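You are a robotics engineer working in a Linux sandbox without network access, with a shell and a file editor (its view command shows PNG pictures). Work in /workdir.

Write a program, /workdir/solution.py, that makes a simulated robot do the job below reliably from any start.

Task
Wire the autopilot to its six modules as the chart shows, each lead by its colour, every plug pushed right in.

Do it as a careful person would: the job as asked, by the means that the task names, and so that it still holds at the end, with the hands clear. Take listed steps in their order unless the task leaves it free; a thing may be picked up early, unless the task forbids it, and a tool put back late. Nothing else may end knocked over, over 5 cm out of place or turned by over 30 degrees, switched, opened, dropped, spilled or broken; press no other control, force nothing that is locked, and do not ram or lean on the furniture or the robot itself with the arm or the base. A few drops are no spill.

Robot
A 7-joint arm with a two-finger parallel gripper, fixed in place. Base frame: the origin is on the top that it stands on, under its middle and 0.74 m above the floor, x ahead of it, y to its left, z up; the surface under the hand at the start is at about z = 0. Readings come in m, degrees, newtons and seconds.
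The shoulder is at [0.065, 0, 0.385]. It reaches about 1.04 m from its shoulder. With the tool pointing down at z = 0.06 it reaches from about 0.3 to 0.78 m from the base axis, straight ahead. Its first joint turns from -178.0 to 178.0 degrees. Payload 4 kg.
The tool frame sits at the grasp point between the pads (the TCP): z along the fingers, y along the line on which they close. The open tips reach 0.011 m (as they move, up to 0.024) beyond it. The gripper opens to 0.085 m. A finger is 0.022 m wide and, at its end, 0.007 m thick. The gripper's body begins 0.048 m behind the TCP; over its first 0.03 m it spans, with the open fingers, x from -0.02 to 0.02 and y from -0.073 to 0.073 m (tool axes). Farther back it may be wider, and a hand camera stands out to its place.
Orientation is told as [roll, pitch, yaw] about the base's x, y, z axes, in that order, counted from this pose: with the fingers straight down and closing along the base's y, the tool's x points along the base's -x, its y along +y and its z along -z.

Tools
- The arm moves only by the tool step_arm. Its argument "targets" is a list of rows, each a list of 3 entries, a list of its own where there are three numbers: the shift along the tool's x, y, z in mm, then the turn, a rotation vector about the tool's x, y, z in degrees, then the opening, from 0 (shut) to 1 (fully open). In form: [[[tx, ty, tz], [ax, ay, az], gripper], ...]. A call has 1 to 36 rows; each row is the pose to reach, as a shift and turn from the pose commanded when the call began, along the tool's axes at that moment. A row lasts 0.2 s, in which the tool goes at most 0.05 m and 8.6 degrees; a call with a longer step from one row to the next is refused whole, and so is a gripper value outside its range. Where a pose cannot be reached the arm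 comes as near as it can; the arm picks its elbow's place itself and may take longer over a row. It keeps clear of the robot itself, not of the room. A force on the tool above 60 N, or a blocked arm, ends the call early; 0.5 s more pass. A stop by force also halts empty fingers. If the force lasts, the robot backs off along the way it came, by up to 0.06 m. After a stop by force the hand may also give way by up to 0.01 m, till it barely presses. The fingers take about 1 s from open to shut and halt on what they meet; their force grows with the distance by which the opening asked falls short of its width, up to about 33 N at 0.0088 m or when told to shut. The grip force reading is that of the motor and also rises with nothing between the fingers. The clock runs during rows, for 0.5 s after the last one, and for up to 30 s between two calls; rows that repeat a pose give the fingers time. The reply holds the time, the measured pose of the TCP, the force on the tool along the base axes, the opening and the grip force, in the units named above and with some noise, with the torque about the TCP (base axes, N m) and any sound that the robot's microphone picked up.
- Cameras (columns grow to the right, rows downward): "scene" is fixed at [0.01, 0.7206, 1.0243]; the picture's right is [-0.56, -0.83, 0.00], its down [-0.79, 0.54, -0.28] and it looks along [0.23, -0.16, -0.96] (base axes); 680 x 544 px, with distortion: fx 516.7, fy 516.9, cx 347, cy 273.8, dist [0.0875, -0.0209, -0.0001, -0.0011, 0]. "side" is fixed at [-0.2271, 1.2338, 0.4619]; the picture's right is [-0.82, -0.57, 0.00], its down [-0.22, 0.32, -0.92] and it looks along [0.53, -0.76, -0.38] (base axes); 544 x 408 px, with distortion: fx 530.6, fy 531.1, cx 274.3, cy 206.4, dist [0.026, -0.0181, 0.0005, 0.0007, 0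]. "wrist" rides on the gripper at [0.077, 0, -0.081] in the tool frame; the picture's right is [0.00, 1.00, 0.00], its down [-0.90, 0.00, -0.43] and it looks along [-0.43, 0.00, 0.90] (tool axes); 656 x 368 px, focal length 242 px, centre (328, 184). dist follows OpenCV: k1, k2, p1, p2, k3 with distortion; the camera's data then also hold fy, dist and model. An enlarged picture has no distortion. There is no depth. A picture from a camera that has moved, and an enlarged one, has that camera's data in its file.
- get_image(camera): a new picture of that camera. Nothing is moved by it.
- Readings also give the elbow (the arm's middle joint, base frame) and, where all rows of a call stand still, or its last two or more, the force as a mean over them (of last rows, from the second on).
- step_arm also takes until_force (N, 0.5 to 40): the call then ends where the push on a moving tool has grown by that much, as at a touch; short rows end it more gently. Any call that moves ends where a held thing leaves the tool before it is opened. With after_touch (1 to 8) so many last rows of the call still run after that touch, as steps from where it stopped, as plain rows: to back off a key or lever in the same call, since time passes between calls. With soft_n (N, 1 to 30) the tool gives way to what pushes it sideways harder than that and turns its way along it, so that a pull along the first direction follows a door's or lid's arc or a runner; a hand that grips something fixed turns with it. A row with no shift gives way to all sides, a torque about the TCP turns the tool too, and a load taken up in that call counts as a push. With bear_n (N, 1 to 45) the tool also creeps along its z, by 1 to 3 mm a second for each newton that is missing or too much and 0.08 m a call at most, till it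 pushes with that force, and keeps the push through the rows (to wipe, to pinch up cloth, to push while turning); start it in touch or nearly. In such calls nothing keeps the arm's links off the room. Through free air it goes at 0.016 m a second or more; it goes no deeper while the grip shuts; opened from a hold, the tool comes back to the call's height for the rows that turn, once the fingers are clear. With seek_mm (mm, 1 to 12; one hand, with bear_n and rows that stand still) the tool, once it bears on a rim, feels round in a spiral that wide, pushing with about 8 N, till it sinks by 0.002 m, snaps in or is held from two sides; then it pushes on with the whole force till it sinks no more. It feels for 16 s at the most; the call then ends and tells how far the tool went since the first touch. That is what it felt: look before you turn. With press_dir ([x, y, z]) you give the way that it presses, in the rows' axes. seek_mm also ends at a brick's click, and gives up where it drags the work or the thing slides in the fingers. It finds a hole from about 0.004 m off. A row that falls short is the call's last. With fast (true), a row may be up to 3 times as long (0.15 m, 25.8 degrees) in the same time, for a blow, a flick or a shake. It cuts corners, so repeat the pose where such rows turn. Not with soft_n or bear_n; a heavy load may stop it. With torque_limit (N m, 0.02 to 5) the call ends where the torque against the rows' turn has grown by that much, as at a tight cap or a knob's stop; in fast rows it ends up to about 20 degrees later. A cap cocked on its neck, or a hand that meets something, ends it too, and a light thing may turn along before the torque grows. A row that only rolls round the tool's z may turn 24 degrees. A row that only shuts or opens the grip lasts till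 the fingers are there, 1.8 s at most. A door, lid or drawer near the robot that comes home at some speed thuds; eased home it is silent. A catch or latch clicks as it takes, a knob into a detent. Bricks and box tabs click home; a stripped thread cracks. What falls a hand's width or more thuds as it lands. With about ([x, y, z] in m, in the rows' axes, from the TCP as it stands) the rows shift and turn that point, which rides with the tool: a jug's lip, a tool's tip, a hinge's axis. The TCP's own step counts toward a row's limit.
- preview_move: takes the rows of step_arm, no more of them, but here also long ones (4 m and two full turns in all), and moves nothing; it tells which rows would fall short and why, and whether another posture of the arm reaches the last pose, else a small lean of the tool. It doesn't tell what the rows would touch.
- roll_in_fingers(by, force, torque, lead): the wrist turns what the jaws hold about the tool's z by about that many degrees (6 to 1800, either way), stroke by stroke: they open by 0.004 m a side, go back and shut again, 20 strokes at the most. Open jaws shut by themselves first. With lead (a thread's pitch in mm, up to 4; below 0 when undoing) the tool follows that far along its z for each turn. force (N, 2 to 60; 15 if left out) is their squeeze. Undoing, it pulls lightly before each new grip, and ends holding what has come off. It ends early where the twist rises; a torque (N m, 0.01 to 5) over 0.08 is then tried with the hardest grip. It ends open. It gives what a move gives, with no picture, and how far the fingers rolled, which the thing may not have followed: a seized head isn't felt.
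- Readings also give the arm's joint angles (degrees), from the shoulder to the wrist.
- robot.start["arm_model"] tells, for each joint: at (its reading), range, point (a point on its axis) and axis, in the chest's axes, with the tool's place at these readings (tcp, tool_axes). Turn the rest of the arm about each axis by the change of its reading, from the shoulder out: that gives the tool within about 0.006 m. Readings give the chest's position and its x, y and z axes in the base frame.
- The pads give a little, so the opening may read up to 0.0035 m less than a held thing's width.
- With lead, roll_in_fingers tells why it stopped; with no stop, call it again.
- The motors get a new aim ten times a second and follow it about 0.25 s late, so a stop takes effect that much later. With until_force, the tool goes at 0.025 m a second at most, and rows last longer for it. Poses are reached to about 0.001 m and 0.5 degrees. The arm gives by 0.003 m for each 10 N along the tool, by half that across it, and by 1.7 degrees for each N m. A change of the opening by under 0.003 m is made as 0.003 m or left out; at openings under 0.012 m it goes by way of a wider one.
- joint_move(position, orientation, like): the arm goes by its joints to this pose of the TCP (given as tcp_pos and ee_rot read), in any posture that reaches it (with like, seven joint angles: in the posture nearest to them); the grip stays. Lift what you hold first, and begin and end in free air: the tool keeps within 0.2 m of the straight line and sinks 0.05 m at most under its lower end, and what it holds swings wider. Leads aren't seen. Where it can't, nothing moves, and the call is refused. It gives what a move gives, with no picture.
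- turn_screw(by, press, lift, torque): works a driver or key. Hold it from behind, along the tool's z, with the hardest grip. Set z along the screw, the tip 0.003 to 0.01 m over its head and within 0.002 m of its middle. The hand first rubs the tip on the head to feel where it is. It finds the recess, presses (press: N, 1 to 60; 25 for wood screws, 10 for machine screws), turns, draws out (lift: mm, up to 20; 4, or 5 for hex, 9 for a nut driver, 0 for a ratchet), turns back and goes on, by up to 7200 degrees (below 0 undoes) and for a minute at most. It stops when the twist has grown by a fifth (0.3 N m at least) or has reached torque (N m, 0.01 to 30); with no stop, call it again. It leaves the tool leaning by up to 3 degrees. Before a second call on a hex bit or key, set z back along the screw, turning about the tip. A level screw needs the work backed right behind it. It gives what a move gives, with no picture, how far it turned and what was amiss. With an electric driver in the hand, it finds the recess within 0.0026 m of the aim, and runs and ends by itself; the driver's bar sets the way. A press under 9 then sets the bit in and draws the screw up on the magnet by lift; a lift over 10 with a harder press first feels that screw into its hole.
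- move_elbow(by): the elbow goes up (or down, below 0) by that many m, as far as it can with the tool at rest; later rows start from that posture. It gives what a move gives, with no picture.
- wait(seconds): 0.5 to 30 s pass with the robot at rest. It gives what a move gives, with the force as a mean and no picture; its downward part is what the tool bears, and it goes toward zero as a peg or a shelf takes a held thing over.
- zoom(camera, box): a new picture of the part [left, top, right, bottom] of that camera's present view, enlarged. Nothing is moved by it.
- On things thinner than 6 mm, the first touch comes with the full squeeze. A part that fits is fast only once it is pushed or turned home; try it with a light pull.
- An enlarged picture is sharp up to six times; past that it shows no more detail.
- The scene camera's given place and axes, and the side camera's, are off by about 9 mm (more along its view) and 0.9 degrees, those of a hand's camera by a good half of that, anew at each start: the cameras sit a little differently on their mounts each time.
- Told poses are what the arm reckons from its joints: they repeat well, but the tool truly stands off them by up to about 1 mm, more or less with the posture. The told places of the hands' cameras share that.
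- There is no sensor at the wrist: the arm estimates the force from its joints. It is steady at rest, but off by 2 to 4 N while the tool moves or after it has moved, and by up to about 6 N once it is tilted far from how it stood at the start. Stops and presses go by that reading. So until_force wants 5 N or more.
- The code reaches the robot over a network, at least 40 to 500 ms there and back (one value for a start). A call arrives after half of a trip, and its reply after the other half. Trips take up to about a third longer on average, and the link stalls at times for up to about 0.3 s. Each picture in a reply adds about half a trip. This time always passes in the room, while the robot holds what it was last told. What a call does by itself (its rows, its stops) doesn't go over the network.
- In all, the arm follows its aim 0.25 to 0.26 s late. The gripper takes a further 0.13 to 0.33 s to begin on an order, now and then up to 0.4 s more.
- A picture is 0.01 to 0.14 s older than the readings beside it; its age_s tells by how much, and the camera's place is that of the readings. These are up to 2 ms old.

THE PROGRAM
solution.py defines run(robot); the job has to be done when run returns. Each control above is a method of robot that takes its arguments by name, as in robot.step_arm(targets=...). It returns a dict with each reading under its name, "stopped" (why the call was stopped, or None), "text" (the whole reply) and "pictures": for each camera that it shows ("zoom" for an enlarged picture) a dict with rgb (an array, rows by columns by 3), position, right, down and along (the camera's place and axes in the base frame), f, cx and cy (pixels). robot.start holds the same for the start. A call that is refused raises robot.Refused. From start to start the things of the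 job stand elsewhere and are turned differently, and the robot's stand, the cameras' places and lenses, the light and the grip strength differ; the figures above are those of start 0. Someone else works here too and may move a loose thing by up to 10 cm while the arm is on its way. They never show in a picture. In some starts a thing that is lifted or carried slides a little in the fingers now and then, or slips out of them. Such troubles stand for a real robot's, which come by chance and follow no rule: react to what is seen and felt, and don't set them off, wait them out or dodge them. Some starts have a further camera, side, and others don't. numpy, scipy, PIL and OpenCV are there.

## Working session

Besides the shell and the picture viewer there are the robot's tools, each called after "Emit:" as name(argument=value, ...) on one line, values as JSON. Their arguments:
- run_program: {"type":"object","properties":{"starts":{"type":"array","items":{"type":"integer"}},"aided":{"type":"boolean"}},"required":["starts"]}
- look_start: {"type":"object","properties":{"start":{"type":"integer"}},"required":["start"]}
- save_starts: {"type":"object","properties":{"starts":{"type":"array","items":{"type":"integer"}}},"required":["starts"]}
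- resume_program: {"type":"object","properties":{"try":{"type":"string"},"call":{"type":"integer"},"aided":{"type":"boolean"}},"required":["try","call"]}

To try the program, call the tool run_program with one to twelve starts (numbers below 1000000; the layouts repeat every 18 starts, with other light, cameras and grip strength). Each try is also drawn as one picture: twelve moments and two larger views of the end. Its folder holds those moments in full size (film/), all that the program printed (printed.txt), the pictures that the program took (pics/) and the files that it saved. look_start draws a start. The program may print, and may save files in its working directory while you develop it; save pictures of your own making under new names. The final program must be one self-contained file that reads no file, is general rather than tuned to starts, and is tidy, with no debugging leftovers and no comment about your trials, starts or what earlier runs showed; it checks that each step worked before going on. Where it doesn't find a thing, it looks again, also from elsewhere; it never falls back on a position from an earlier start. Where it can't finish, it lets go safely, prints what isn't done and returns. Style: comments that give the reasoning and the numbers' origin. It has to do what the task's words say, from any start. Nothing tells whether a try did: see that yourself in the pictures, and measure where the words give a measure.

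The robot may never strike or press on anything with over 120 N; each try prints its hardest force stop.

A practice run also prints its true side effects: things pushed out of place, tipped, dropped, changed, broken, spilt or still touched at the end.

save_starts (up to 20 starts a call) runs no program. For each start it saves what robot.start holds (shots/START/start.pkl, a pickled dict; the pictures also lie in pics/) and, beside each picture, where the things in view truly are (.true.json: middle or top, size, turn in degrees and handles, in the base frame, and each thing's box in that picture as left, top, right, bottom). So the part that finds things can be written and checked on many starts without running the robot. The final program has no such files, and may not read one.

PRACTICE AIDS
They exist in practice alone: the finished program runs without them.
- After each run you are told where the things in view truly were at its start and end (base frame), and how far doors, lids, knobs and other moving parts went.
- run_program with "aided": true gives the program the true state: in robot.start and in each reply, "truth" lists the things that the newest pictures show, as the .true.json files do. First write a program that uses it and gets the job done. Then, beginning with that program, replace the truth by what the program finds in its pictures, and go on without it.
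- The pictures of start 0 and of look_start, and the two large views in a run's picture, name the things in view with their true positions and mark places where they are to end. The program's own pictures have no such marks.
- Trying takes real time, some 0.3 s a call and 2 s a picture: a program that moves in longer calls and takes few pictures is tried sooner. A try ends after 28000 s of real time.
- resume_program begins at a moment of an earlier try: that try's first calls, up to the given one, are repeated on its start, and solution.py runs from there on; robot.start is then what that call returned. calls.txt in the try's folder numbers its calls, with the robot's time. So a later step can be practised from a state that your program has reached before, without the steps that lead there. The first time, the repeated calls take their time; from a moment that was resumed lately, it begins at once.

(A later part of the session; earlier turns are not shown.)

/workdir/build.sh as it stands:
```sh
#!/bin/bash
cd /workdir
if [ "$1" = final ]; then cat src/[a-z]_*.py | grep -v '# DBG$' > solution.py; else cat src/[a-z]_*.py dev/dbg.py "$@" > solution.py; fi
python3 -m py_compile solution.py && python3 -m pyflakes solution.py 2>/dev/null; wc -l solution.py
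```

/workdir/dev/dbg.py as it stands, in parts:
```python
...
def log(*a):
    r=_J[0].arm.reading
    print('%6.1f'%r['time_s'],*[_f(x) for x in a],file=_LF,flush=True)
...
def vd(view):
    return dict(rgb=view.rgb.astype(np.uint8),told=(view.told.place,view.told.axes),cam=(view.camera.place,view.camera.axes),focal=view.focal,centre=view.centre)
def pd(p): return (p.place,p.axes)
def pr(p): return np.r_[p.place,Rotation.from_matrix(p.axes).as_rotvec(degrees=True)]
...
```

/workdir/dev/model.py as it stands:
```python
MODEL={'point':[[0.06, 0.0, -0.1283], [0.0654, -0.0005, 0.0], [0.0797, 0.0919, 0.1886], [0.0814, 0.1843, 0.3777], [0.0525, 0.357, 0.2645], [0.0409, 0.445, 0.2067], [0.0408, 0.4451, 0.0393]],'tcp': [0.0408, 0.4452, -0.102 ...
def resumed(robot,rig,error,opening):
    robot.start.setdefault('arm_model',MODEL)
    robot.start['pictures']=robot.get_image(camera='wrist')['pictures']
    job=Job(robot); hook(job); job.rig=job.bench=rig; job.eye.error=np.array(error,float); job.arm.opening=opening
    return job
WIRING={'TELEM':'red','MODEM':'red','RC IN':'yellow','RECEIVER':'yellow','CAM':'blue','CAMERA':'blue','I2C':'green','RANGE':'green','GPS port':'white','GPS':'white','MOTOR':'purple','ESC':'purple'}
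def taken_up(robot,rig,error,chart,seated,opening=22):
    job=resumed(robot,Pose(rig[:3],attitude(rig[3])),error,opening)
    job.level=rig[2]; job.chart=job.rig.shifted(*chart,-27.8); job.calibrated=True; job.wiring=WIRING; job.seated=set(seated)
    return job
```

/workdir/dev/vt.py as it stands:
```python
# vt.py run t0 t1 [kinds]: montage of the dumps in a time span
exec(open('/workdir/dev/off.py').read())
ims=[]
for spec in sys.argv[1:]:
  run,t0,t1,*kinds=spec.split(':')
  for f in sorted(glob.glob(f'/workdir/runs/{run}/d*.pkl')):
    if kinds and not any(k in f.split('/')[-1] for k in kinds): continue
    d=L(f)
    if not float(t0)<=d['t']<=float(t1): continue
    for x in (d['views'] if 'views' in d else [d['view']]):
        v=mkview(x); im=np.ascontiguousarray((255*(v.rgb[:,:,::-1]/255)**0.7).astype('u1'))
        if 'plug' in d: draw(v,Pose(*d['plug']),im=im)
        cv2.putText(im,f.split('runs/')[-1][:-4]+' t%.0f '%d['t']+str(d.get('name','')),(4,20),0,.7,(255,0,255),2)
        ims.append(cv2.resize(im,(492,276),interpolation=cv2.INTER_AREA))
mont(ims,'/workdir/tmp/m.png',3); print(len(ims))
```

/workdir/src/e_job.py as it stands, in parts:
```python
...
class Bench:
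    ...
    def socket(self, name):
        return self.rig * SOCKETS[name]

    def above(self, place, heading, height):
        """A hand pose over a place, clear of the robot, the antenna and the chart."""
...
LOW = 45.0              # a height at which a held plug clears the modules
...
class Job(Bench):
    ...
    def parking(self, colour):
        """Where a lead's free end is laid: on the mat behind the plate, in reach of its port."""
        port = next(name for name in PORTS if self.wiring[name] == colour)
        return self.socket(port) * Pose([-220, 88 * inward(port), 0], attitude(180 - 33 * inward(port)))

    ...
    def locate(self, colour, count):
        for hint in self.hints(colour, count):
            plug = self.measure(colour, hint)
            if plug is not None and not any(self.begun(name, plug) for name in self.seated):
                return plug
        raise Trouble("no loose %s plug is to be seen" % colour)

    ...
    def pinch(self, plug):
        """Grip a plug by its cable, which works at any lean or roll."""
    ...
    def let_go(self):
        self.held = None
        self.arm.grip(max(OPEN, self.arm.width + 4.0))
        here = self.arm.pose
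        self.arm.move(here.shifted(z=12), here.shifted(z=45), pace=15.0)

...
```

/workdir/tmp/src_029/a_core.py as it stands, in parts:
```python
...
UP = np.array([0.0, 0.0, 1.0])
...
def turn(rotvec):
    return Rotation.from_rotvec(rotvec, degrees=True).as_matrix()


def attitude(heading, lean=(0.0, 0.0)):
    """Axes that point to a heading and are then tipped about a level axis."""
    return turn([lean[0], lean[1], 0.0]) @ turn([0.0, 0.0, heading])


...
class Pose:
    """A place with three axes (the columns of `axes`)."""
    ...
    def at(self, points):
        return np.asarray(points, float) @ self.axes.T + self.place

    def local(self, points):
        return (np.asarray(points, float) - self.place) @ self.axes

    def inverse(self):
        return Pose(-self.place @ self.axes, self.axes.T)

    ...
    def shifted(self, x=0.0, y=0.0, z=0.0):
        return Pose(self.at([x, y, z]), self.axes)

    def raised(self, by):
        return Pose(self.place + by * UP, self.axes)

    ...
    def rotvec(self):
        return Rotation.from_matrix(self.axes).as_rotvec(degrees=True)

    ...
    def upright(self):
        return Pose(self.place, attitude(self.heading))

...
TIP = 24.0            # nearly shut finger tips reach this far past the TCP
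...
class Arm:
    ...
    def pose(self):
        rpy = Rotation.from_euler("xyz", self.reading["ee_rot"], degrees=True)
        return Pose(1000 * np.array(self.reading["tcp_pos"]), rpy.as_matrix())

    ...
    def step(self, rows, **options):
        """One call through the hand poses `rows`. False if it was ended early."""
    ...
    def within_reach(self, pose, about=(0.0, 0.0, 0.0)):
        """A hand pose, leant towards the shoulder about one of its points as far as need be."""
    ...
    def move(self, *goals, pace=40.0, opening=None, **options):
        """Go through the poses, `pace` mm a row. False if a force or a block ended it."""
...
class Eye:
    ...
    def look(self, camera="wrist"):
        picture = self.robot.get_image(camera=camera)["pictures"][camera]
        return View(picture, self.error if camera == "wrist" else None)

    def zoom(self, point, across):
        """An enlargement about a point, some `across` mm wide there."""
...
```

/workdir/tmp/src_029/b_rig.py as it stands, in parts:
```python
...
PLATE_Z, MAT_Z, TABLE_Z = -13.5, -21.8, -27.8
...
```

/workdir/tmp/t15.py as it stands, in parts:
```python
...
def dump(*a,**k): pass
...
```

View /workdir/tmp/m.png

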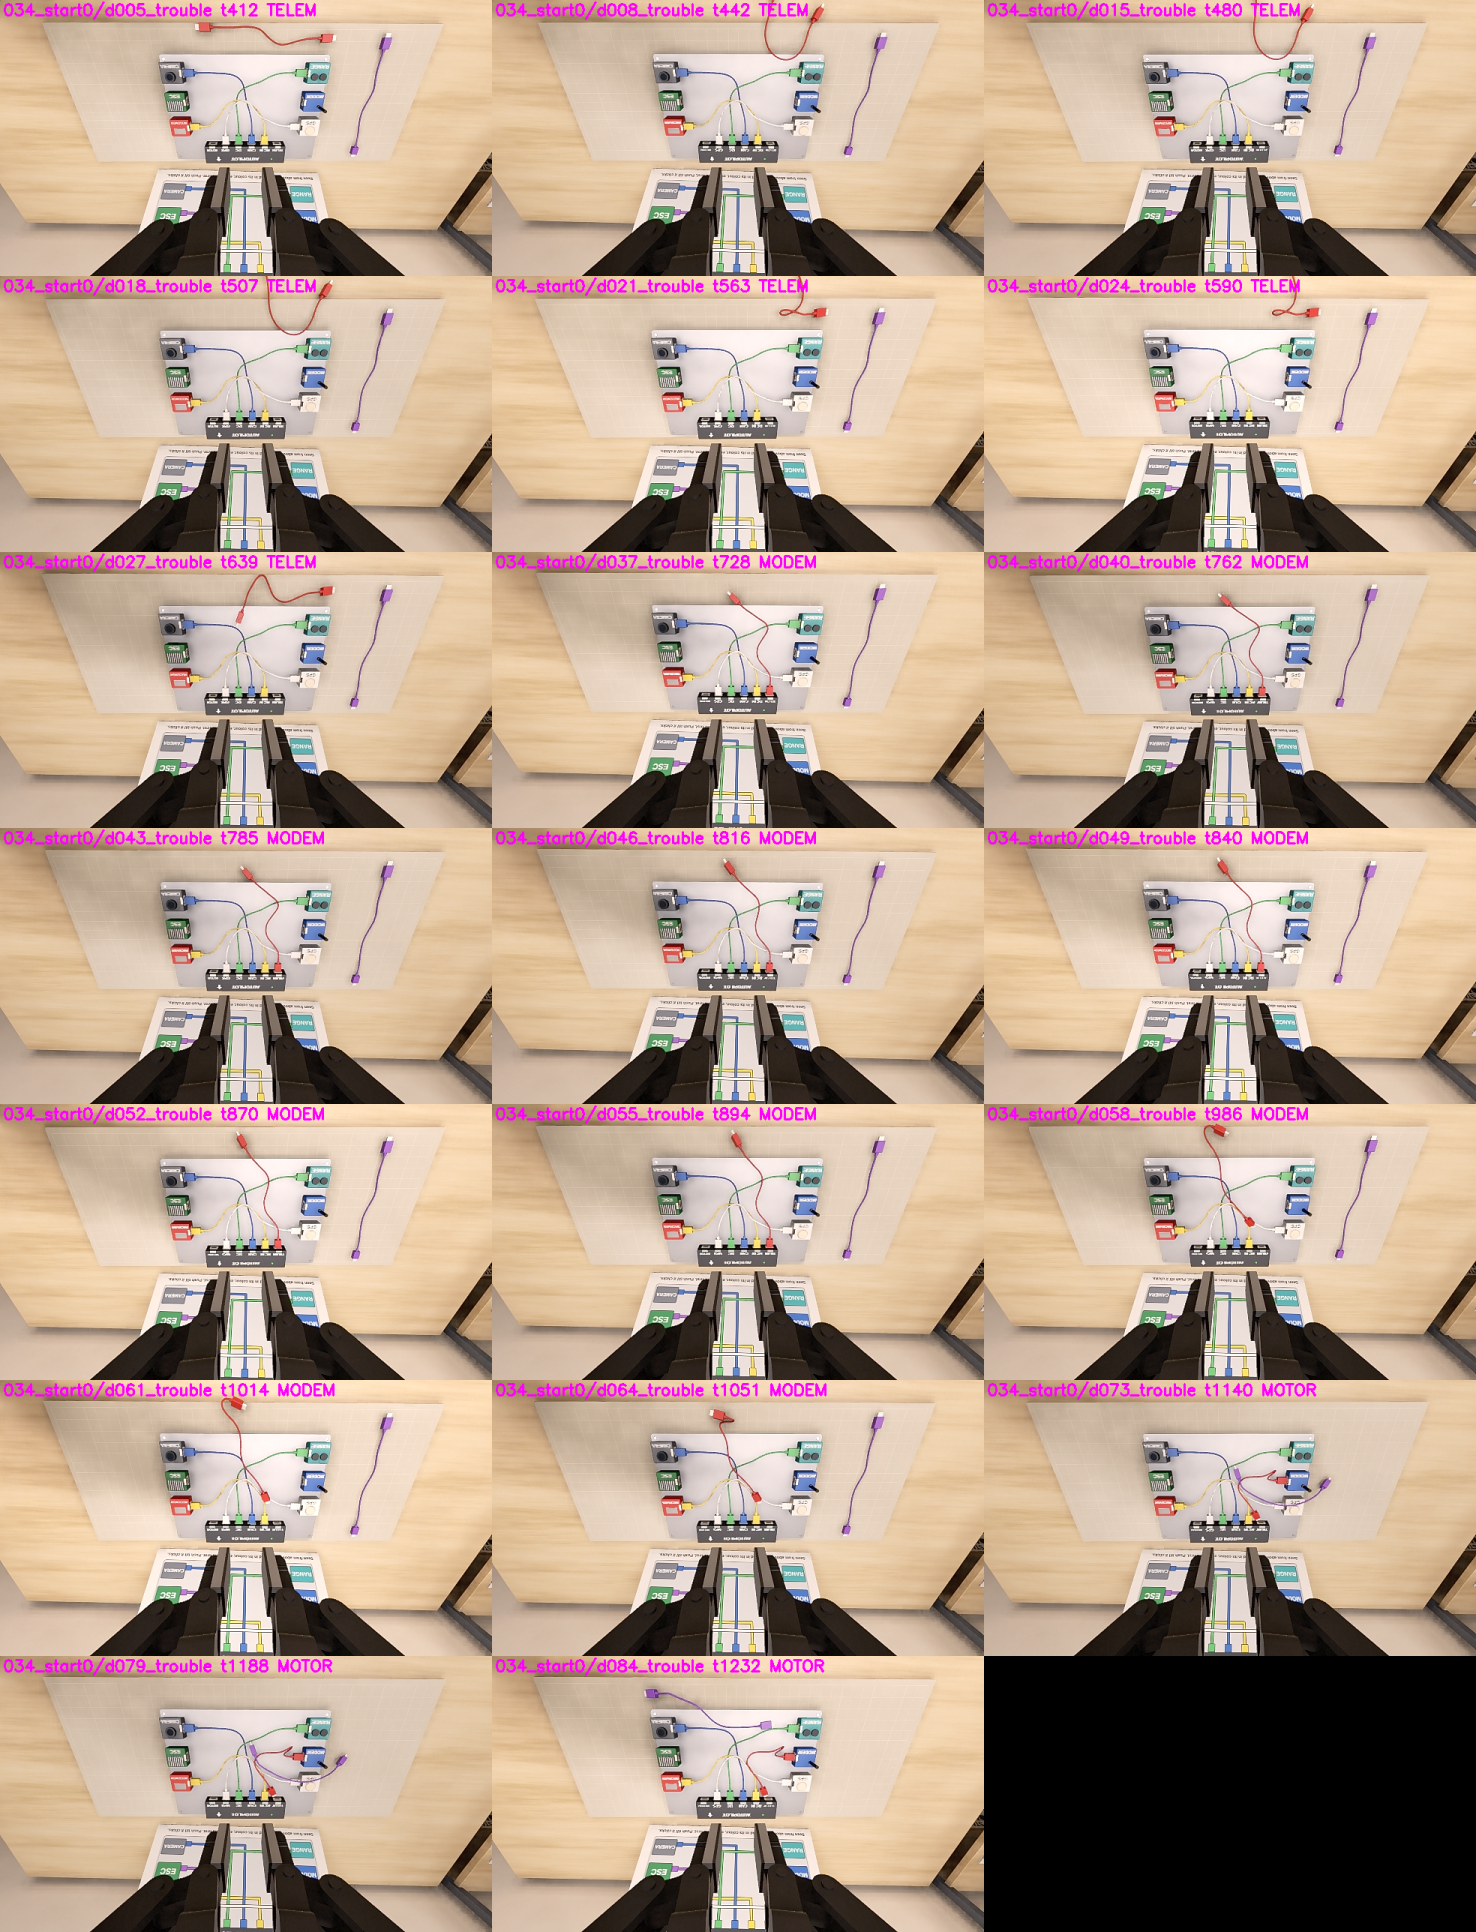

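```bash
cd /workdir && head -3 runs/034_start0/calls.txt | cut -c1-200; grep -nE ' (44[0-9]|70[0-9]|71[0-4])\.' runs/034_start0/calls.txt | cut -c1-120; grep -B1 ' 931.9 plug' runs/034_start0/log.txt; grep -B1 '1158.8 plug' runs/034_start0/log.txt;  grep coarse runs/034_start0/log.txt | head -8; awk '$1>1253&&$1<1272' runs/034_start0/moves.txt | cut -c1-200
```

```text
1 0.1 s get_image
2 3.7 s step_arm
3 3.9 s get_image
239:239 440.1 s step_arm
240:240 442.1 s step_arm
241:241 442.3 s get_image
242:242 442.7 s get_image
243:243 444.9 s step_arm
244:244 445.0 s zoom
245:245 447.4 s step_arm
246:246 447.6 s get_image
362:362 701.9 s step_arm
363:363 703.1 s step_arm
364:364 704.6 s step_arm
365:365 709.7 s step_arm
366:366 709.8 s zoom
367:367 712.4 s step_arm
368:368 712.6 s zoom
369:369 713.9 s step_arm
370:370 714.1 s zoom
 931.9    likeness 0.35 7 90 25
 931.9 plug red [-126.    -2.   -13.7   71.8   17.    29.1] 72.87
1158.8    likeness 0.37 7 90 25
1158.8 plug purple [ -22.8   15.4   -3.9   23.1    4.8 -157.3] 16.77
 412.2 coarse [284.1 509.6  30.    0.    0.    0.2] 0.66
 442.1 coarse [284.1 506.6  30.    0.    0.    0.2] 0.65
 479.5 coarse [284.1 506.6  30.    0.    0.    0.2] 0.65
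 506.7 coarse [281.1 506.6  30.    0.    0.    0.2] 0.66
 563.1 coarse [281.1 506.6  30.    0.    0.    0.2] 0.65
 589.9 coarse [284.1 506.6  30.    0.    0.    0.2] 0.66
 639.0 coarse [284.1 509.6  30.    0.    0.    0.2] 0.66
 727.7 coarse [278.9 506.7  30.    0.    0.    1.2] 0.66
1253.9  4.6s  1 rows miss [-0.2 -0.1 -0.2] at [212.2 559.1  44.5] h 99.2 t 0.8 F [-0.6 -0.1  2.3] w 13.6 q [  93   66   35   77  -42   51 -128]  
1257.0  3.1s 12 rows miss [-0.2 -0.6  0.8] at [232.8 430.2 331.5] h 99.2 t 0.2 F [ 1.7  0.8 -1. ] w 14.0 q [ 100   30   50   90  -24   71 -127] pop, pop 
1261.8  4.8s 21 rows miss [-1.2  0.4 -0.6] at [208.7 488.9 330.2] h -96.1 t 0.3 F [ 1.7 -1.4  4.4] w 14.0 q [78 31  8 79 -4 70 14]  
1264.5  2.7s 10 rows miss [-0.8  0.5  0.3] at [198.1 516.5 331. ] h -17.5 t 0.4 F [0.8 0.7 0.9] w 14.0 q [ 69  35 -11  73   7  73  82]  
1270.1  5.6s 25 rows miss [ 0.   0.3 -0.3] at [360.8 464.4 110.4] h 2.4 t 0.2 F [ 0.4 -0.5  2. ] w 14.0 q [ 49  53 -14  83  15  46 114]  
1271.6  1.5s  1 rows miss [-0.1  0.5 -0.3] at [360.4 472.6 110.3] h 2.3 t 0.1 F [-0.4 -1.7  3.1] w 14.0 q [ 50  54 -14  81  15  47 114]  
```

```bash
cd /workdir && python3 - <<'E'
import glob,re,numpy as np
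loose=[];plugged=[]
for f in sorted(glob.glob('runs/02[89]_start*/log.txt')+glob.glob('runs/03*_start*/log.txt')):
    L=open(f).read().split('\n')
    for i,l in enumerate(L):
        m=re.search(r'likeness ([\d.]+)',l)
        if m:
            ins=any('inspect' in x for x in L[i+1:i+3])
            (plugged if ins else loose).append((float(m.group(1)),f.split('/')[1],l[:7],L[i+1][7:20]))
print(len(loose),sorted(loose)[:28]); print(len(plugged),sorted(plugged)[:16])
E
cat > dev/e24.py <<'E'
def run(robot):
    job=taken_up(robot,[283.1,508.6,30.7,2.2],[-0.2,-2.6,1.2,0.4,0.2,-0.1],(188,-16),['CAM','CAMERA','I2C','RANGE','RC IN','RECEIVER','GPS','GPS port','TELEM'])
    arm=job.arm
    def pic(n): dump('x',view=vd(job.eye.zoom(arm.pose.at([5,0,-20]),130)),name=n,hand=pd(arm.pose))
    for k in range(4):
        job.lying['red']=parking=job.parking('red')
        plug=job.locate('red',1); print('plug',pr(job.rig.inverse()*plug),'roll/pitch',(plug.upright.inverse()*plug).rotvec)
        if plug.tilt<20: break
        job.pinch(plug); print('held',pr(job.held),arm.width)
        here=arm.pose
        arm.move(job.above(here.place,here.heading,LOW),pace=15)
        low=job.above(parking.at([-22,0,0]),parking.heading,LOW)
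        arm.move(low,pace=5.0,until_force=12)
        roll=job.held.rotvec[0]
        if abs(roll)>60: roll=abs(roll)*np.sign(low.axes[:,1]@(job.arm.shoulder-low.place))
        tip=Pose(low.at([0,0,-20])*[1,1,0]+(job.level+MAT_Z+30)*UP,low.axes@turn([-np.clip(roll,-50,50),0,0]))
        hand=arm.within_reach(tip.shifted(z=20),[0,0,-20])
        print('rolling',roll,hand.tilt,arm.move(hand,pace=6,until_force=8),arm.force); pic('rolled')
        job.let_go(); pic('up')
E
./build.sh dev/model.py dev/e24.py
```

```text
233 [(0.12, '033_start0', ' 790.5 ', '   likeness 0'), (0.14, '033_start0', ' 741.5 ', '   likeness 0'), (0.14, '033_start0', ' 803.3 ', 'spot red 480 '), (0.15, '033_start0', ' 693.9 ', '   likeness 0'), (0.17, '033_start0', ' 707.9 ', 'spot red 480 '), (0.17, '034_start0', ' 908.5 ', '   likeness 0'), (0.2, '033_start0', ' 658.4 ', 'spot red 480 '), (0.21, '028_start100', ' 573.1 ', '   likeness 0'), (0.21, '033_start0', ' 754.6 ', 'spot red 480 '), (0.22, '028_start102', ' 797.2 ', '   likeness 0'), (0.22, '028_start102', '1008.6 ', '   likeness 0'), (0.23, '028_start102', ' 742.3 ', '   likeness 0'), (0.23, '033_start0', ' 644.0 ', '   likeness 0'), (0.29, '028_start102', ' 755.6 ', 'spot green 48'), (0.35, '034_start0', ' 931.9 ', 'plug red [-12'), (0.37, '034_start0', '1158.8 ', 'plug purple ['), (0.4, '028_start102', ' 811.0 ', 'plug green [-'), (0.41, '028_start102', '1022.7 ', 'plug green [-'), (0.42, '030_start0', ' 453.9 ', 'plug red [-11'), (0.45, '033_start0', ' 590.8 ', 'plug red [-12'), (0.5, '034_start0', '1200.4 ', 'plug purple ['), (0.53, '034_start0', '1243.8 ', 'plug purple ['), (0.56, '029_start108', '1385.1 ', 'plug red [113'), (0.56, '034_start0', ' 736.5 ', 'plug red [-10'), (0.57, '028_start101', ' 272.2 ', 'plug yellow ['), (0.57, '029_start108',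 ' 658.3 ', 'plug red [114'), (0.57, '029_start108', ' 974.4 ', 'plug red [113'), (0.57, '029_start108', '1102.2 ', 'plug red [113')]
186 [(0.31, '028_start102', '1117.9 ', 'plug green [-'), (0.36, '028_start101', ' 799.0 ', 'plug green [-'), (0.41, '029_start108', ' 825.0 ', 'plug green [ '), (0.43, '028_start102', ' 632.7 ', 'plug white [ '), (0.45, '028_start100', ' 626.0 ', 'plug blue [78'), (0.45, '028_start101', ' 877.9 ', 'plug yellow ['), (0.45, '028_start102', ' 877.4 ', 'plug green [-'), (0.46, '028_start102', ' 611.0 ', 'plug green [-'), (0.46, '029_start106', ' 706.0 ', 'plug yellow ['), (0.47, '028_start102', ' 924.6 ', 'plug yellow ['), (0.47, '029_start106', ' 686.1 ', 'plug green [ '), (0.47, '029_start108', '1523.5 ', 'plug green [ '), (0.48, '028_start102', ' 685.1 ', 'plug green [ '), (0.48, '029_start108', ' 812.3 ', 'plug yellow ['), (0.48, '029_start109', ' 597.5 ', 'plug yellow ['), (0.49, '028_start102', ' 962.1 ', 'plug purple [')]
1442 solution.py
```

Emit:
resume_program(try="034_start0", call=364)

```text
start 0: the program ran to its end; ended at 793 s after 69 calls; force stops 0; side effects: none; picture: runs/035_start0/film.png
truly, at the start (base frame, m): red signal lead middle [0.272, 0.828, 0.011]; red plug middle [0.391, 0.833, 0.014], turned 92.0 degrees; red plug middle [0.152, 0.825, 0.014], turned 92.0 degrees; yellow signal lead middle [0.291, 0.294, 0.011]; yellow plug middle [0.41, 0.298, 0.014], turned 92.0 degrees; yellow plug middle [0.171, 0.29, 0.014], turned 92.0 degrees; blue signal lead middle [0.275, 0.723, 0.011]; blue plug middle [0.395, 0.728, 0.014], turned 92.0 degrees; blue plug middle [0.156, 0.72, 0.014], turned 92.0 degrees; green signal lead middle [0.294, 0.189, 0.011]; green plug middle [0.414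, 0.193, 0.014], turned 92.0 degrees; green plug middle [0.175, 0.185, 0.014], turned 92.0 degrees; white signal lead middle [0.292, 0.242, 0.011]; white plug middle [0.412, 0.246, 0.014], turned 92.0 degrees; white plug middle [0.173, 0.238, 0.014], turned 92.0 degrees; purple signal lead middle [0.274, 0.776, 0.011]
truly, at the end (base frame, m): red signal lead middle [0.261, 0.529, 0.033]; red plug middle [0.361, 0.584, 0.031], turned 93.0 degrees; red plug middle [0.17, 0.456, 0.049], turned 126.0 degrees; yellow signal lead middle [0.304, 0.495, 0.025]; yellow plug middle [0.362, 0.555, 0.031], turned 93.0 degrees; yellow plug middle [0.333, 0.399, 0.031], turned -178.0 degrees; blue signal lead middle [0.262, 0.49, 0.023]; blue plug middle [0.223, 0.396, 0.031], turned 2.0 degrees; blue plug middle [0.363, 0.527, 0.031], turned -88.0 degrees; green signal lead middle [0.263, 0.524, 0.025]; green plug middle [0.364, 0.498, 0.031], turned 93.0 degrees; green plug middle [0.215, 0.618, 0.031], turned 2.0 degrees; white signal lead middle [0.306, 0.521, 0.027]; white plug middle [0.366, 0.469, 0.031], turned 91.0 degrees; white plug middle [0.325, 0.622, 0.031], turned 1.0 degrees; purple signal lead middle [0.274, 0.776, 0.011]
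plug [-106.6  -18.4  -14.   -42.4   96.3  -93. ] roll/pitch [-89.6   3.7   3.7]
held [ 22.    0.  -20.  -89.6   3.7   0. ] 2.0
rolling 89.5974065749544 50.00000000000001 True [0.3 2.5 0.5]
plug [-127.   -11.   -13.3   42.9 -108.4 -114.6] roll/pitch [89.5  7.8 -7.7]
held [ 22.    0.  -20.   89.5   8.    0. ] 1.5
rolling 89.49916186111277 50.00000000000001 True [-0.6  0.3  1.3]
plug [-120.8  -20.2  -12.9  -23.1  100.9 -102.1] roll/pitch [-85.3   8.9   8.2]
held [ 22.    0.  -20.  -85.2   9.    0. ] 1.3
rolling 85.15693467877902 50.00000000000001 True [-2.   1.5  0.6]
plug [-126.3  -13.7  -13.1  -20.1  105.9 -104.7] roll/pitch [-87.5   8.    7.7]
held [ 22.    0.  -20.  -87.5   8.    0. ] 1.5
rolling 87.50879989199073 50.00000000000001 True [-1.5  1.   0.7]
```

```bash
cd /workdir && python3 dev/vt.py 035_start0:0:2000:_x
```

```text
8
```

View /workdir/tmp/m.png

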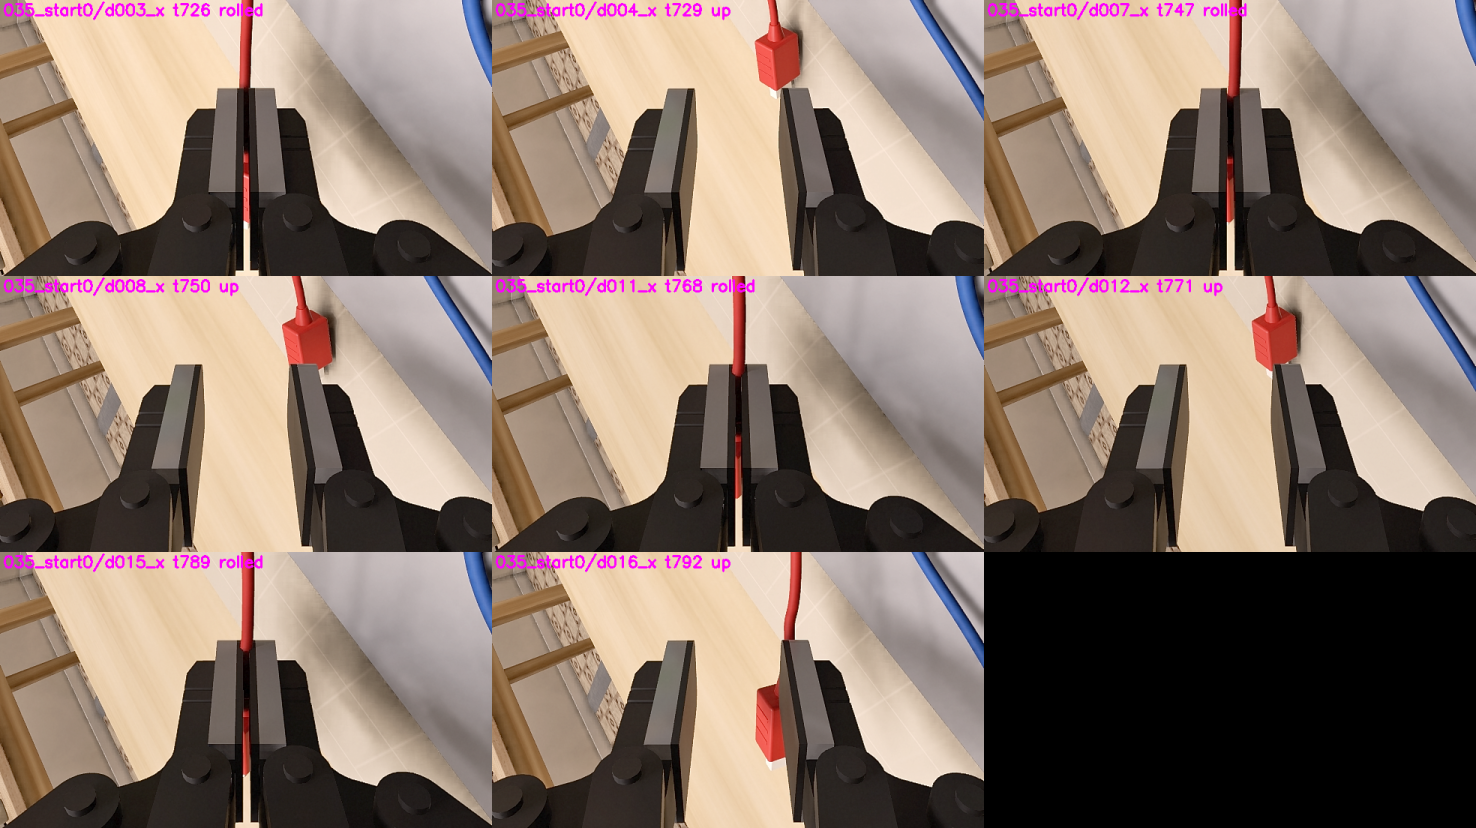

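```bash
cd /workdir && sed -i 's/        if abs(roll)>60: roll=.*/        if abs(roll)>60: roll=-abs(roll)*np.sign(low.axes[:,1]@(job.arm.shoulder-low.place))/; s/job.level+MAT_Z+30/job.level+MAT_Z+16/' dev/e24.py && ./build.sh dev/model.py dev/e24.py
```

```text
1442 solution.py
```

Emit:
resume_program(try="034_start0", call=364)

```text
start 0: the program ran to its end; ended at 799 s after 69 calls; force stops 0; side effects: none; picture: runs/036_start0/film.png
truly, at the start (base frame, m): red signal lead middle [0.272, 0.828, 0.011]; red plug middle [0.391, 0.833, 0.014], turned 92.0 degrees; red plug middle [0.152, 0.825, 0.014], turned 92.0 degrees; yellow signal lead middle [0.291, 0.294, 0.011]; yellow plug middle [0.41, 0.298, 0.014], turned 92.0 degrees; yellow plug middle [0.171, 0.29, 0.014], turned 92.0 degrees; blue signal lead middle [0.275, 0.723, 0.011]; blue plug middle [0.395, 0.728, 0.014], turned 92.0 degrees; blue plug middle [0.156, 0.72, 0.014], turned 92.0 degrees; green signal lead middle [0.294, 0.189, 0.011]; green plug middle [0.414, 0.193, 0.014], turned 92.0 degrees; green plug middle [0.175, 0.185, 0.014], turned 92.0 degrees; white signal lead middle [0.292, 0.242, 0.011]; white plug middle [0.412, 0.246, 0.014], turned 92.0 degrees; white plug middle [0.173, 0.238, 0.014], turned 92.0 degrees; purple signal lead middle [0.274, 0.776, 0.011]
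truly, at the end (base frame, m): red signal lead middle [0.255, 0.544, 0.024]; red plug middle [0.361, 0.584, 0.031], turned 93.0 degrees; red plug middle [0.157, 0.483, 0.018], turned 136.0 degrees; yellow signal lead middle [0.304, 0.495, 0.026]; yellow plug middle [0.362, 0.555, 0.031], turned 93.0 degrees; yellow plug middle [0.333, 0.399, 0.031], turned -178.0 degrees; blue signal lead middle [0.262, 0.49, 0.023]; blue plug middle [0.223, 0.396, 0.031], turned 2.0 degrees; blue plug middle [0.363, 0.527, 0.031], turned -88.0 degrees; green signal lead middle [0.264, 0.524, 0.024]; green plug middle [0.364, 0.498, 0.031], turned 93.0 degrees; green plug middle [0.215, 0.618, 0.031], turned 2.0 degrees; white signal lead middle [0.306, 0.521, 0.027]; white plug middle [0.366, 0.469, 0.031], turned 91.0 degrees; white plug middle [0.325, 0.622, 0.031], turned 1.0 degrees; purple signal lead middle [0.274, 0.776, 0.011]
plug [-106.8  -18.6  -14.1  -42.6   96.5  -92.8] roll/pitch [-89.9   3.7   3.7]
held [ 22.    0.  -20.  -90.    3.7  -0. ] 2.4
rolling -89.98910392587068 50.00000000000001 True [3.1 1.8 3.7]
plug [-123.4  -18.7  -13.5  -24.1   89.3 -120.3] roll/pitch [-72.5   2.    1.5]
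held [ 22.    0.  -20.  -72.6   1.8   0. ] 2.0
rolling -72.560890574635 50.00000000000001 True [2.  1.1 1.3]
plug [-124.6  -17.6  -13.5  -23.    90.9 -121.3] roll/pitch [-73.    2.    1.5]
held [ 22.    0.  -20.  -73.1   1.8   0. ] 2.0
rolling -73.13385938988826 50.00000000000001 True [2.7 0.8 0.4]
plug [-123.4  -19.1  -13.3  -22.9   92.5 -118.5] roll/pitch [-74.9   3.2   2.4]
held [ 22.   0. -20. -75.   3.   0.] 2.0
rolling -74.96955559932651 50.00000000000001 True [1.8 1.3 1.6]
```

```bash
cd /workdir; grep -h -o -E 'stopped[^;]{0,90}' runs/0[12]*/moves.txt | sed -E 's/row [0-9]+/row N/; s/[0-9.]+ N/X N/' | sort | uniq -c | sort -rn | head; grep -l -E 'thud' runs/0[0-2]*/moves.txt; grep -H -E 'thud|left the|no longer|slipped' runs/0[0-2]*/moves.txt | cut -c1-330
```

```text
    610 stopped in row N: it sank and bears again, or is held from two sides
    382 stopped in row N: the force on the tool changed by as much as was asked
      8 stopped in row N: the held thing left the tool
      8 stopped in row N: the force on the tool passed its limit at X N (the readings are from after the
      2 stopped in row N: the force on the tool passed its limit at X N (the readings are from after th
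runs/019_start23/moves.txt
runs/019_start23/moves.txt: 455.1  5.1s 22 rows miss [ 0.5 -0.3 -0.1] at [301.1 450.  260.8] h -0.2 t 0.1 F [ 0.9 -1.6 -1.4] w 22.0 q [ 45  38 -29  85  20  62 102] thud 
runs/019_start23/moves.txt: 700.9  1.9s 13 rows miss [-100.9    0.4 -192.5] at [217.4 766.9 138.4] h 179.9 t 12.0 F [ 1.3  0.  -1.3] w 0.0 q [ 80  76   8  23  -9  69 -76]  stopped in row 5: the held thing left the tool; the commanded pose is now the measured one stopped in row 5: the held thing left the tool; the commanded pose 
runs/029_start107/moves.txt: 486.2  3.8s  3 rows miss [14.2 -3.2  9. ] at [375.6 576.7  61.7] h 1.3 t 19.1 F [-8.5 -0.2  1.8] w 0.0 q [ 66  91  -6   4  18 100 114] snap stopped in row 3: the held thing left the tool; the commanded pose is now the measured one out of reach, approached as far as the arm can: row 3 (row 3: joint 4 
runs/029_start108/moves.txt: 635.7  2.0s  1 rows miss [-0.3  1.3  3.5] at [159.6 821.7  41.2] h -179.8 t 20.7 F [2.2 1.  2.1] w 0.0 q [ 88  85  26  24 -29  53 -75]  stopped in row 1: the held thing left the tool; the commanded pose is now the measured one stopped in row 1: the held thing left the tool; the commanded pose is now 
runs/029_start108/moves.txt:1077.0  2.2s  1 rows miss [-0.1  1.   3.5] at [159.6 829.5  41.3] h 177.5 t 22.6 F [ 2.  -1.6  2.8] w 0.0 q [ 91  86  43  25 -48  53 -74]  stopped in row 1: the held thing left the tool; the commanded pose is now the measured one stopped in row 1: the held thing left the tool; the commanded pose is no
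```

```bash
cd /workdir && cat > dev/e25.py <<'E'
def run(robot):
    job=taken_up(robot,[283.1,508.6,30.7,2.2],[-0.2,-2.6,1.2,0.4,0.2,-0.1],(188,-16),['CAM','CAMERA','I2C','RANGE','RC IN','RECEIVER','GPS','GPS port','TELEM'])
    arm=job.arm
    def pic(n): dump('x',view=vd(job.eye.look()),name=n,hand=pd(arm.pose))
    for k,(rollby,taut) in enumerate([(100,0),(100,0),(0,1),(0,1)]+[(None,0)]):
        job.lying['red']=parking=job.parking('red')
        plug=job.locate('red',1); print('plug',pr(job.rig.inverse()*plug),'roll/pitch',(plug.upright.inverse()*plug).rotvec)
        if plug.tilt<20 or rollby is None: break
        job.pinch(plug); print('held',pr(job.held),arm.width)
        here=arm.pose
        arm.move(job.above(here.place,here.heading,LOW),pace=15)
        low=job.above(parking.at([-22,0,0]),parking.heading,LOW)
        if taut:
            s=job.socket('TELEM'); line=Pose(s.at([-20,0,LOW]),attitude(s.heading+180))
            arm.move(line.shifted(160),pace=10)
            print('taut',arm.move(line.shifted(215),pace=2,until_force=5),line.local(arm.pose.place),arm.force,arm.reading.get('heard')); pic('taut')
            arm.move(line.shifted(170),pace=10)
        arm.move(low,pace=5.0,until_force=12)
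        if rollby:
            hi=Pose(low.at([-30,0,0])+50*UP,low.axes)
            arm.move(hi,pace=10)
            rows=[Pose(hi.at([0,0,-20]),hi.axes@turn([a,0,0])).shifted(z=20) for a in np.arange(0,81,8)]
            print('roll',arm.step(rows),arm.pose.tilt,arm.force); pic('rolled')
            arm.step(rows[::-1]); arm.move(low,pace=10)
        arm.move(arm.commanded.raised(TABLE_Z + TIP - LOW), pace=4.0, until_force=5)
        job.let_go(); pic('up')
E
./build.sh dev/model.py dev/e25.py
```

```text
1449 solution.py
```

Emit:
resume_program(try="034_start0", call=364)

```text
start 0: the program crashed; ended at 728 s after 16 calls; force stops 0; side effects: rig red lead b is still touched; rig red lead is still touched; picture: runs/037_start0/film.png
truly, at the start (base frame, m): red signal lead middle [0.272, 0.828, 0.011]; red plug middle [0.391, 0.833, 0.014], turned 92.0 degrees; red plug middle [0.152, 0.825, 0.014], turned 92.0 degrees; yellow signal lead middle [0.291, 0.294, 0.011]; yellow plug middle [0.41, 0.298, 0.014], turned 92.0 degrees; yellow plug middle [0.171, 0.29, 0.014], turned 92.0 degrees; blue signal lead middle [0.275, 0.723, 0.011]; blue plug middle [0.395, 0.728, 0.014], turned 92.0 degrees; blue plug middle [0.156, 0.72, 0.014], turned 92.0 degrees; green signal lead middle [0.294, 0.189, 0.011]; green plug middle [0.414, 0.193, 0.014], turned 92.0 degrees; green plug middle [0.175, 0.185, 0.014], turned 92.0 degrees; white signal lead middle [0.292, 0.242, 0.011]; white plug middle [0.412, 0.246, 0.014], turned 92.0 degrees; white plug middle [0.173, 0.238, 0.014], turned 92.0 degrees; purple signal lead middle [0.274, 0.776, 0.011]
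truly, at the end (base frame, m): red signal lead middle [0.26, 0.553, 0.062]; red plug middle [0.361, 0.584, 0.031], turned 92.0 degrees; red plug middle [0.175, 0.5, 0.102], turned 166.0 degrees; yellow signal lead middle [0.304, 0.495, 0.025]; yellow plug middle [0.362, 0.555, 0.031], turned 93.0 degrees; yellow plug middle [0.333, 0.399, 0.031], turned -178.0 degrees; blue signal lead middle [0.262, 0.49, 0.023]; blue plug middle [0.223, 0.396, 0.031], turned 2.0 degrees; blue plug middle [0.363, 0.527, 0.031], turned -88.0 degrees; green signal lead middle [0.263, 0.524, 0.025]; green plug middle [0.365, 0.498, 0.031], turned 92.0 degrees; green plug middle [0.215, 0.618, 0.031], turned 2.0 degrees; white signal lead middle [0.306, 0.521, 0.026]; white plug middle [0.366, 0.469, 0.031], turned 91.0 degrees; white plug middle [0.325, 0.622, 0.031], turned 2.0 degrees; purple signal lead middle [0.274, 0.776, 0.011]
plug [-106.8  -18.9  -14.1  -42.5   96.6  -92.9] roll/pitch [-89.8   3.7   3.7]
held [ 22.    0.  -20.  -89.9   3.9   0. ] 2.0
roll True 51.00028266710053 [ 2.9  2.  -0.7]
Traceback (most recent call last):
  File "solution.py", line 1447, in run
    arm.step(rows[::-1]); arm.move(low,pace=10)
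    ~~~~~~~~^^^^^^^^^^^^
  File "solution.py", line 1392, in logged
    p=arm.pose; t0=arm.reading['time_s']; ok=step(shifts,**o); r=arm.reading
                                             ~~~~^^^^^^^^^^^^
  File "solution.py", line 134, in step
    self.reading = self.robot.step_arm(targets=targets, **options)
                   ~~~~~~~~~~~~~~~~~~~^^^^^^^^^^^^^^^^^^^^^^^^^^^^
Refused: row 1 steps farther than a row can; nothing moved
```

```bash
cd /workdir && sed -i 's/\[(100,0),(100,0),(0,1),(0,1)\]/[(0,1),(0,1)]/' dev/e25.py && ./build.sh dev/model.py dev/e25.py
```

```text
1449 solution.py
```

Emit:
resume_program(try="034_start0", call=364)

```text
start 0: the program ran to its end; ended at 781 s after 47 calls; force stops 0; side effects: none; picture: runs/038_start0/film.png
truly, at the start (base frame, m): red signal lead middle [0.272, 0.828, 0.011]; red plug middle [0.391, 0.833, 0.014], turned 92.0 degrees; red plug middle [0.152, 0.825, 0.014], turned 92.0 degrees; yellow signal lead middle [0.291, 0.294, 0.011]; yellow plug middle [0.41, 0.298, 0.014], turned 92.0 degrees; yellow plug middle [0.171, 0.29, 0.014], turned 92.0 degrees; blue signal lead middle [0.275, 0.723, 0.011]; blue plug middle [0.395, 0.728, 0.014], turned 92.0 degrees; blue plug middle [0.156, 0.72, 0.014], turned 92.0 degrees; green signal lead middle [0.294, 0.189, 0.011]; green plug middle [0.414, 0.193, 0.014], turned 92.0 degrees; green plug middle [0.175, 0.185, 0.014], turned 92.0 degrees; white signal lead middle [0.292, 0.242, 0.011]; white plug middle [0.412, 0.246, 0.014], turned 92.0 degrees; white plug middle [0.173, 0.238, 0.014], turned 92.0 degrees; purple signal lead middle [0.274, 0.776, 0.011]
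truly, at the end (base frame, m): red signal lead middle [0.251, 0.547, 0.025]; red plug middle [0.361, 0.584, 0.032], turned 92.0 degrees; red plug middle [0.15, 0.488, 0.017], turned 136.0 degrees; yellow signal lead middle [0.304, 0.495, 0.025]; yellow plug middle [0.362, 0.555, 0.031], turned 93.0 degrees; yellow plug middle [0.333, 0.399, 0.031], turned -178.0 degrees; blue signal lead middle [0.262, 0.49, 0.023]; blue plug middle [0.223, 0.396, 0.031], turned 2.0 degrees; blue plug middle [0.363, 0.527, 0.031], turned -88.0 degrees; green signal lead middle [0.263, 0.524, 0.024]; green plug middle [0.364, 0.498, 0.031], turned 93.0 degrees; green plug middle [0.215, 0.618, 0.031], turned 2.0 degrees; white signal lead middle [0.306, 0.521, 0.027]; white plug middle [0.366, 0.469, 0.031], turned 91.0 degrees; white plug middle [0.325, 0.622, 0.031], turned 1.0 degrees; purple signal lead middle [0.274, 0.776, 0.011]
plug [-106.7  -18.5  -14.   -42.1   96.1  -93.1] roll/pitch [-89.4   3.9   3.8]
held [ 22.    0.  -20.  -89.5   3.7   0. ] 2.0
taut False [202.1   0.7  -0.7] [1.5 0.1 0.1] None
plug [-129.1  -16.6  -14.   -23.2  107.6 -112.6] roll/pitch [-86.6   2.7   2.6]
held [ 22.    0.  -20.  -86.8   2.5   0. ] 2.0
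taut False [203.7  -0.    0.3] [0.2 0.7 1.5] None
plug [-130.6  -14.2  -13.3  -17.8   98.3 -120.9] roll/pitch [-77.2   3.8   3. ]
```

```bash
cd /workdir && sed -i "s/^        job.let_go(); pic('up')/        robot.wait(seconds=30); robot.wait(seconds=30); job.let_go(); pic('up')/; s/range(4)/range(3)/" dev/e24.py && ./build.sh dev/model.py dev/e24.py
```

```text
1442 solution.py
```

Emit:
resume_program(try="034_start0", call=364)

```text
start 0: the program ran to its end; ended at 958 s after 58 calls; force stops 0; side effects: none; picture: runs/039_start0/film.png
truly, at the start (base frame, m): red signal lead middle [0.272, 0.828, 0.011]; red plug middle [0.391, 0.833, 0.014], turned 92.0 degrees; red plug middle [0.152, 0.825, 0.014], turned 92.0 degrees; yellow signal lead middle [0.291, 0.294, 0.011]; yellow plug middle [0.41, 0.298, 0.014], turned 92.0 degrees; yellow plug middle [0.171, 0.29, 0.014], turned 92.0 degrees; blue signal lead middle [0.275, 0.723, 0.011]; blue plug middle [0.395, 0.728, 0.014], turned 92.0 degrees; blue plug middle [0.156, 0.72, 0.014], turned 92.0 degrees; green signal lead middle [0.294, 0.189, 0.011]; green plug middle [0.414, 0.193, 0.014], turned 92.0 degrees; green plug middle [0.175, 0.185, 0.014], turned 92.0 degrees; white signal lead middle [0.292, 0.242, 0.011]; white plug middle [0.412, 0.246, 0.014], turned 92.0 degrees; white plug middle [0.173, 0.238, 0.014], turned 92.0 degrees; purple signal lead middle [0.274, 0.776, 0.011]
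truly, at the end (base frame, m): red signal lead middle [0.248, 0.549, 0.027]; red plug middle [0.361, 0.584, 0.031], turned 93.0 degrees; red plug middle [0.14, 0.498, 0.025], turned 128.0 degrees; yellow signal lead middle [0.304, 0.495, 0.025]; yellow plug middle [0.362, 0.555, 0.031], turned 93.0 degrees; yellow plug middle [0.333, 0.399, 0.031], turned -178.0 degrees; blue signal lead middle [0.262, 0.49, 0.023]; blue plug middle [0.223, 0.396, 0.031], turned 2.0 degrees; blue plug middle [0.363, 0.527, 0.031], turned -88.0 degrees; green signal lead middle [0.263, 0.524, 0.024]; green plug middle [0.364, 0.498, 0.031], turned 93.0 degrees; green plug middle [0.215, 0.618, 0.031], turned 3.0 degrees; white signal lead middle [0.306, 0.521, 0.027]; white plug middle [0.365, 0.469, 0.031], turned 91.0 degrees; white plug middle [0.325, 0.622, 0.031], turned 1.0 degrees; purple signal lead middle [0.274, 0.776, 0.011]
plug [-106.9  -18.5  -14.   -42.3   96.2  -93. ] roll/pitch [-89.5   3.8   3.8]
held [ 22.    0.  -20.  -89.6   3.7   0. ] 2.0
rolling -89.55081599423754 50.00000000000001 True [2.1 3.  1.2]
plug [-124.9  -17.6  -13.4  -23.5   88.7 -120.7] roll/pitch [-71.8   2.3   1.6]
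held [ 22.    0.  -20.  -71.9   1.9   0. ] 2.0
rolling -71.92459906974065 50.00000000000001 True [2.3 0.7 2.2]
plug [-125.4  -16.8  -13.3  -22.8   90.8 -119.8] roll/pitch [-73.3   2.8   2.1]
held [ 22.    0.  -20.  -73.3   2.6   0. ] 2.0
rolling -73.33978199448089 50.00000000000001 True [4.9 3.  2.9]
```

```bash
cd /workdir && cat > dev/e26.py <<'E'
def run(robot):
    job=taken_up(robot,[283.1,508.6,30.7,2.2],[-0.2,-2.6,1.2,0.4,0.2,-0.1],(188,-16),['CAM','CAMERA','I2C','RANGE','RC IN','RECEIVER','GPS','GPS port','TELEM'])
    arm=job.arm
    def pic(n): dump('x',view=vd(job.eye.look('side' if 'side' in robot.start['pictures'] else 'scene')),name=n,hand=pd(arm.pose))
    for k,yaw in enumerate([170,170,-170,None]):
        job.lying['red']=parking=job.parking('red')
        plug=job.locate('red',1); print('plug',pr(job.rig.inverse()*plug),'roll/pitch',(plug.upright.inverse()*plug).rotvec)
        if plug.tilt<20 or yaw is None: break
        job.pinch(plug); print('held',pr(job.held),arm.width)
        here=arm.pose
        arm.move(job.above(here.place,here.heading,LOW),pace=15)
        low=job.above(parking.at([-22,0,0]),parking.heading,LOW)
        top=job.above(job.socket('TELEM').at([-70,0,0]),parking.heading,165)
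        arm.move(top,pace=15)
        print(arm.move(job.above(top.place,top.heading+yaw,165),pace=15),arm.reading['joint angles'][6],arm.force); pic('turned')
        arm.move(top,low,pace=15)
        arm.move(arm.commanded.raised(TABLE_Z + TIP - LOW), pace=4.0, until_force=5)
        job.let_go()
E
./build.sh dev/model.py dev/e26.py
```

```text
1441 solution.py
```

Emit:
resume_program(try="034_start0", call=364)

```text
start 0: the program ran to its end; ended at 826 s after 65 calls; force stops 0; side effects: none; picture: runs/040_start0/film.png
truly, at the start (base frame, m): red signal lead middle [0.272, 0.828, 0.011]; red plug middle [0.391, 0.833, 0.014], turned 92.0 degrees; red plug middle [0.152, 0.825, 0.014], turned 92.0 degrees; yellow signal lead middle [0.291, 0.294, 0.011]; yellow plug middle [0.41, 0.298, 0.014], turned 92.0 degrees; yellow plug middle [0.171, 0.29, 0.014], turned 92.0 degrees; blue signal lead middle [0.275, 0.723, 0.011]; blue plug middle [0.395, 0.728, 0.014], turned 92.0 degrees; blue plug middle [0.156, 0.72, 0.014], turned 92.0 degrees; green signal lead middle [0.294, 0.189, 0.011]; green plug middle [0.414, 0.193, 0.014], turned 92.0 degrees; green plug middle [0.175, 0.185, 0.014], turned 92.0 degrees; white signal lead middle [0.292, 0.242, 0.011]; white plug middle [0.412, 0.246, 0.014], turned 92.0 degrees; white plug middle [0.173, 0.238, 0.014], turned 92.0 degrees; purple signal lead middle [0.274, 0.776, 0.011]
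truly, at the end (base frame, m): red signal lead middle [0.249, 0.556, 0.026]; red plug middle [0.36, 0.583, 0.031], turned 97.0 degrees; red plug middle [0.172, 0.486, 0.016], turned -103.0 degrees; yellow signal lead middle [0.304, 0.495, 0.025]; yellow plug middle [0.362, 0.555, 0.031], turned 93.0 degrees; yellow plug middle [0.333, 0.399, 0.031], turned -178.0 degrees; blue signal lead middle [0.262, 0.49, 0.023]; blue plug middle [0.223, 0.396, 0.031], turned 2.0 degrees; blue plug middle [0.363, 0.527, 0.031], turned -88.0 degrees; green signal lead middle [0.263, 0.524, 0.024]; green plug middle [0.365, 0.498, 0.031], turned 93.0 degrees; green plug middle [0.215, 0.618, 0.031], turned 1.0 degrees; white signal lead middle [0.306, 0.521, 0.027]; white plug middle [0.366, 0.469, 0.031], turned 91.0 degrees; white plug middle [0.325, 0.622, 0.031], turned 1.0 degrees; purple signal lead middle [0.274, 0.776, 0.011]
plug [-106.7  -18.4  -14.1  -42.7   96.6  -92.9] roll/pitch [-89.9   3.6   3.6]
held [ 22.    0.  -20.  -89.9   3.5   0. ] 2.0
True 123.6 [-0.2 -0.3  1.2]
plug [-112.    -8.1  -13.7   63.4  -82.6  -89.8] roll/pitch [89.7  5.3 -5.3]
held [ 22.    0.  -20.   89.6   5.5   0. ] 2.0
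True 122.2 [-0.8 -0.5  0.6]
plug [-128.   -16.7  -14.5   44.8  -99.4 -100.9] roll/pitch [89.9  1.3 -1.3]
held [ 22.    0.  -20.   89.7   1.    0. ] 0.8
True 139.7 [-1.  -0.8  0.4]
plug [-111.   -14.8  -14.4   63.   -80.1  -83. ] roll/pitch [89.9  2.1 -2.1]
```

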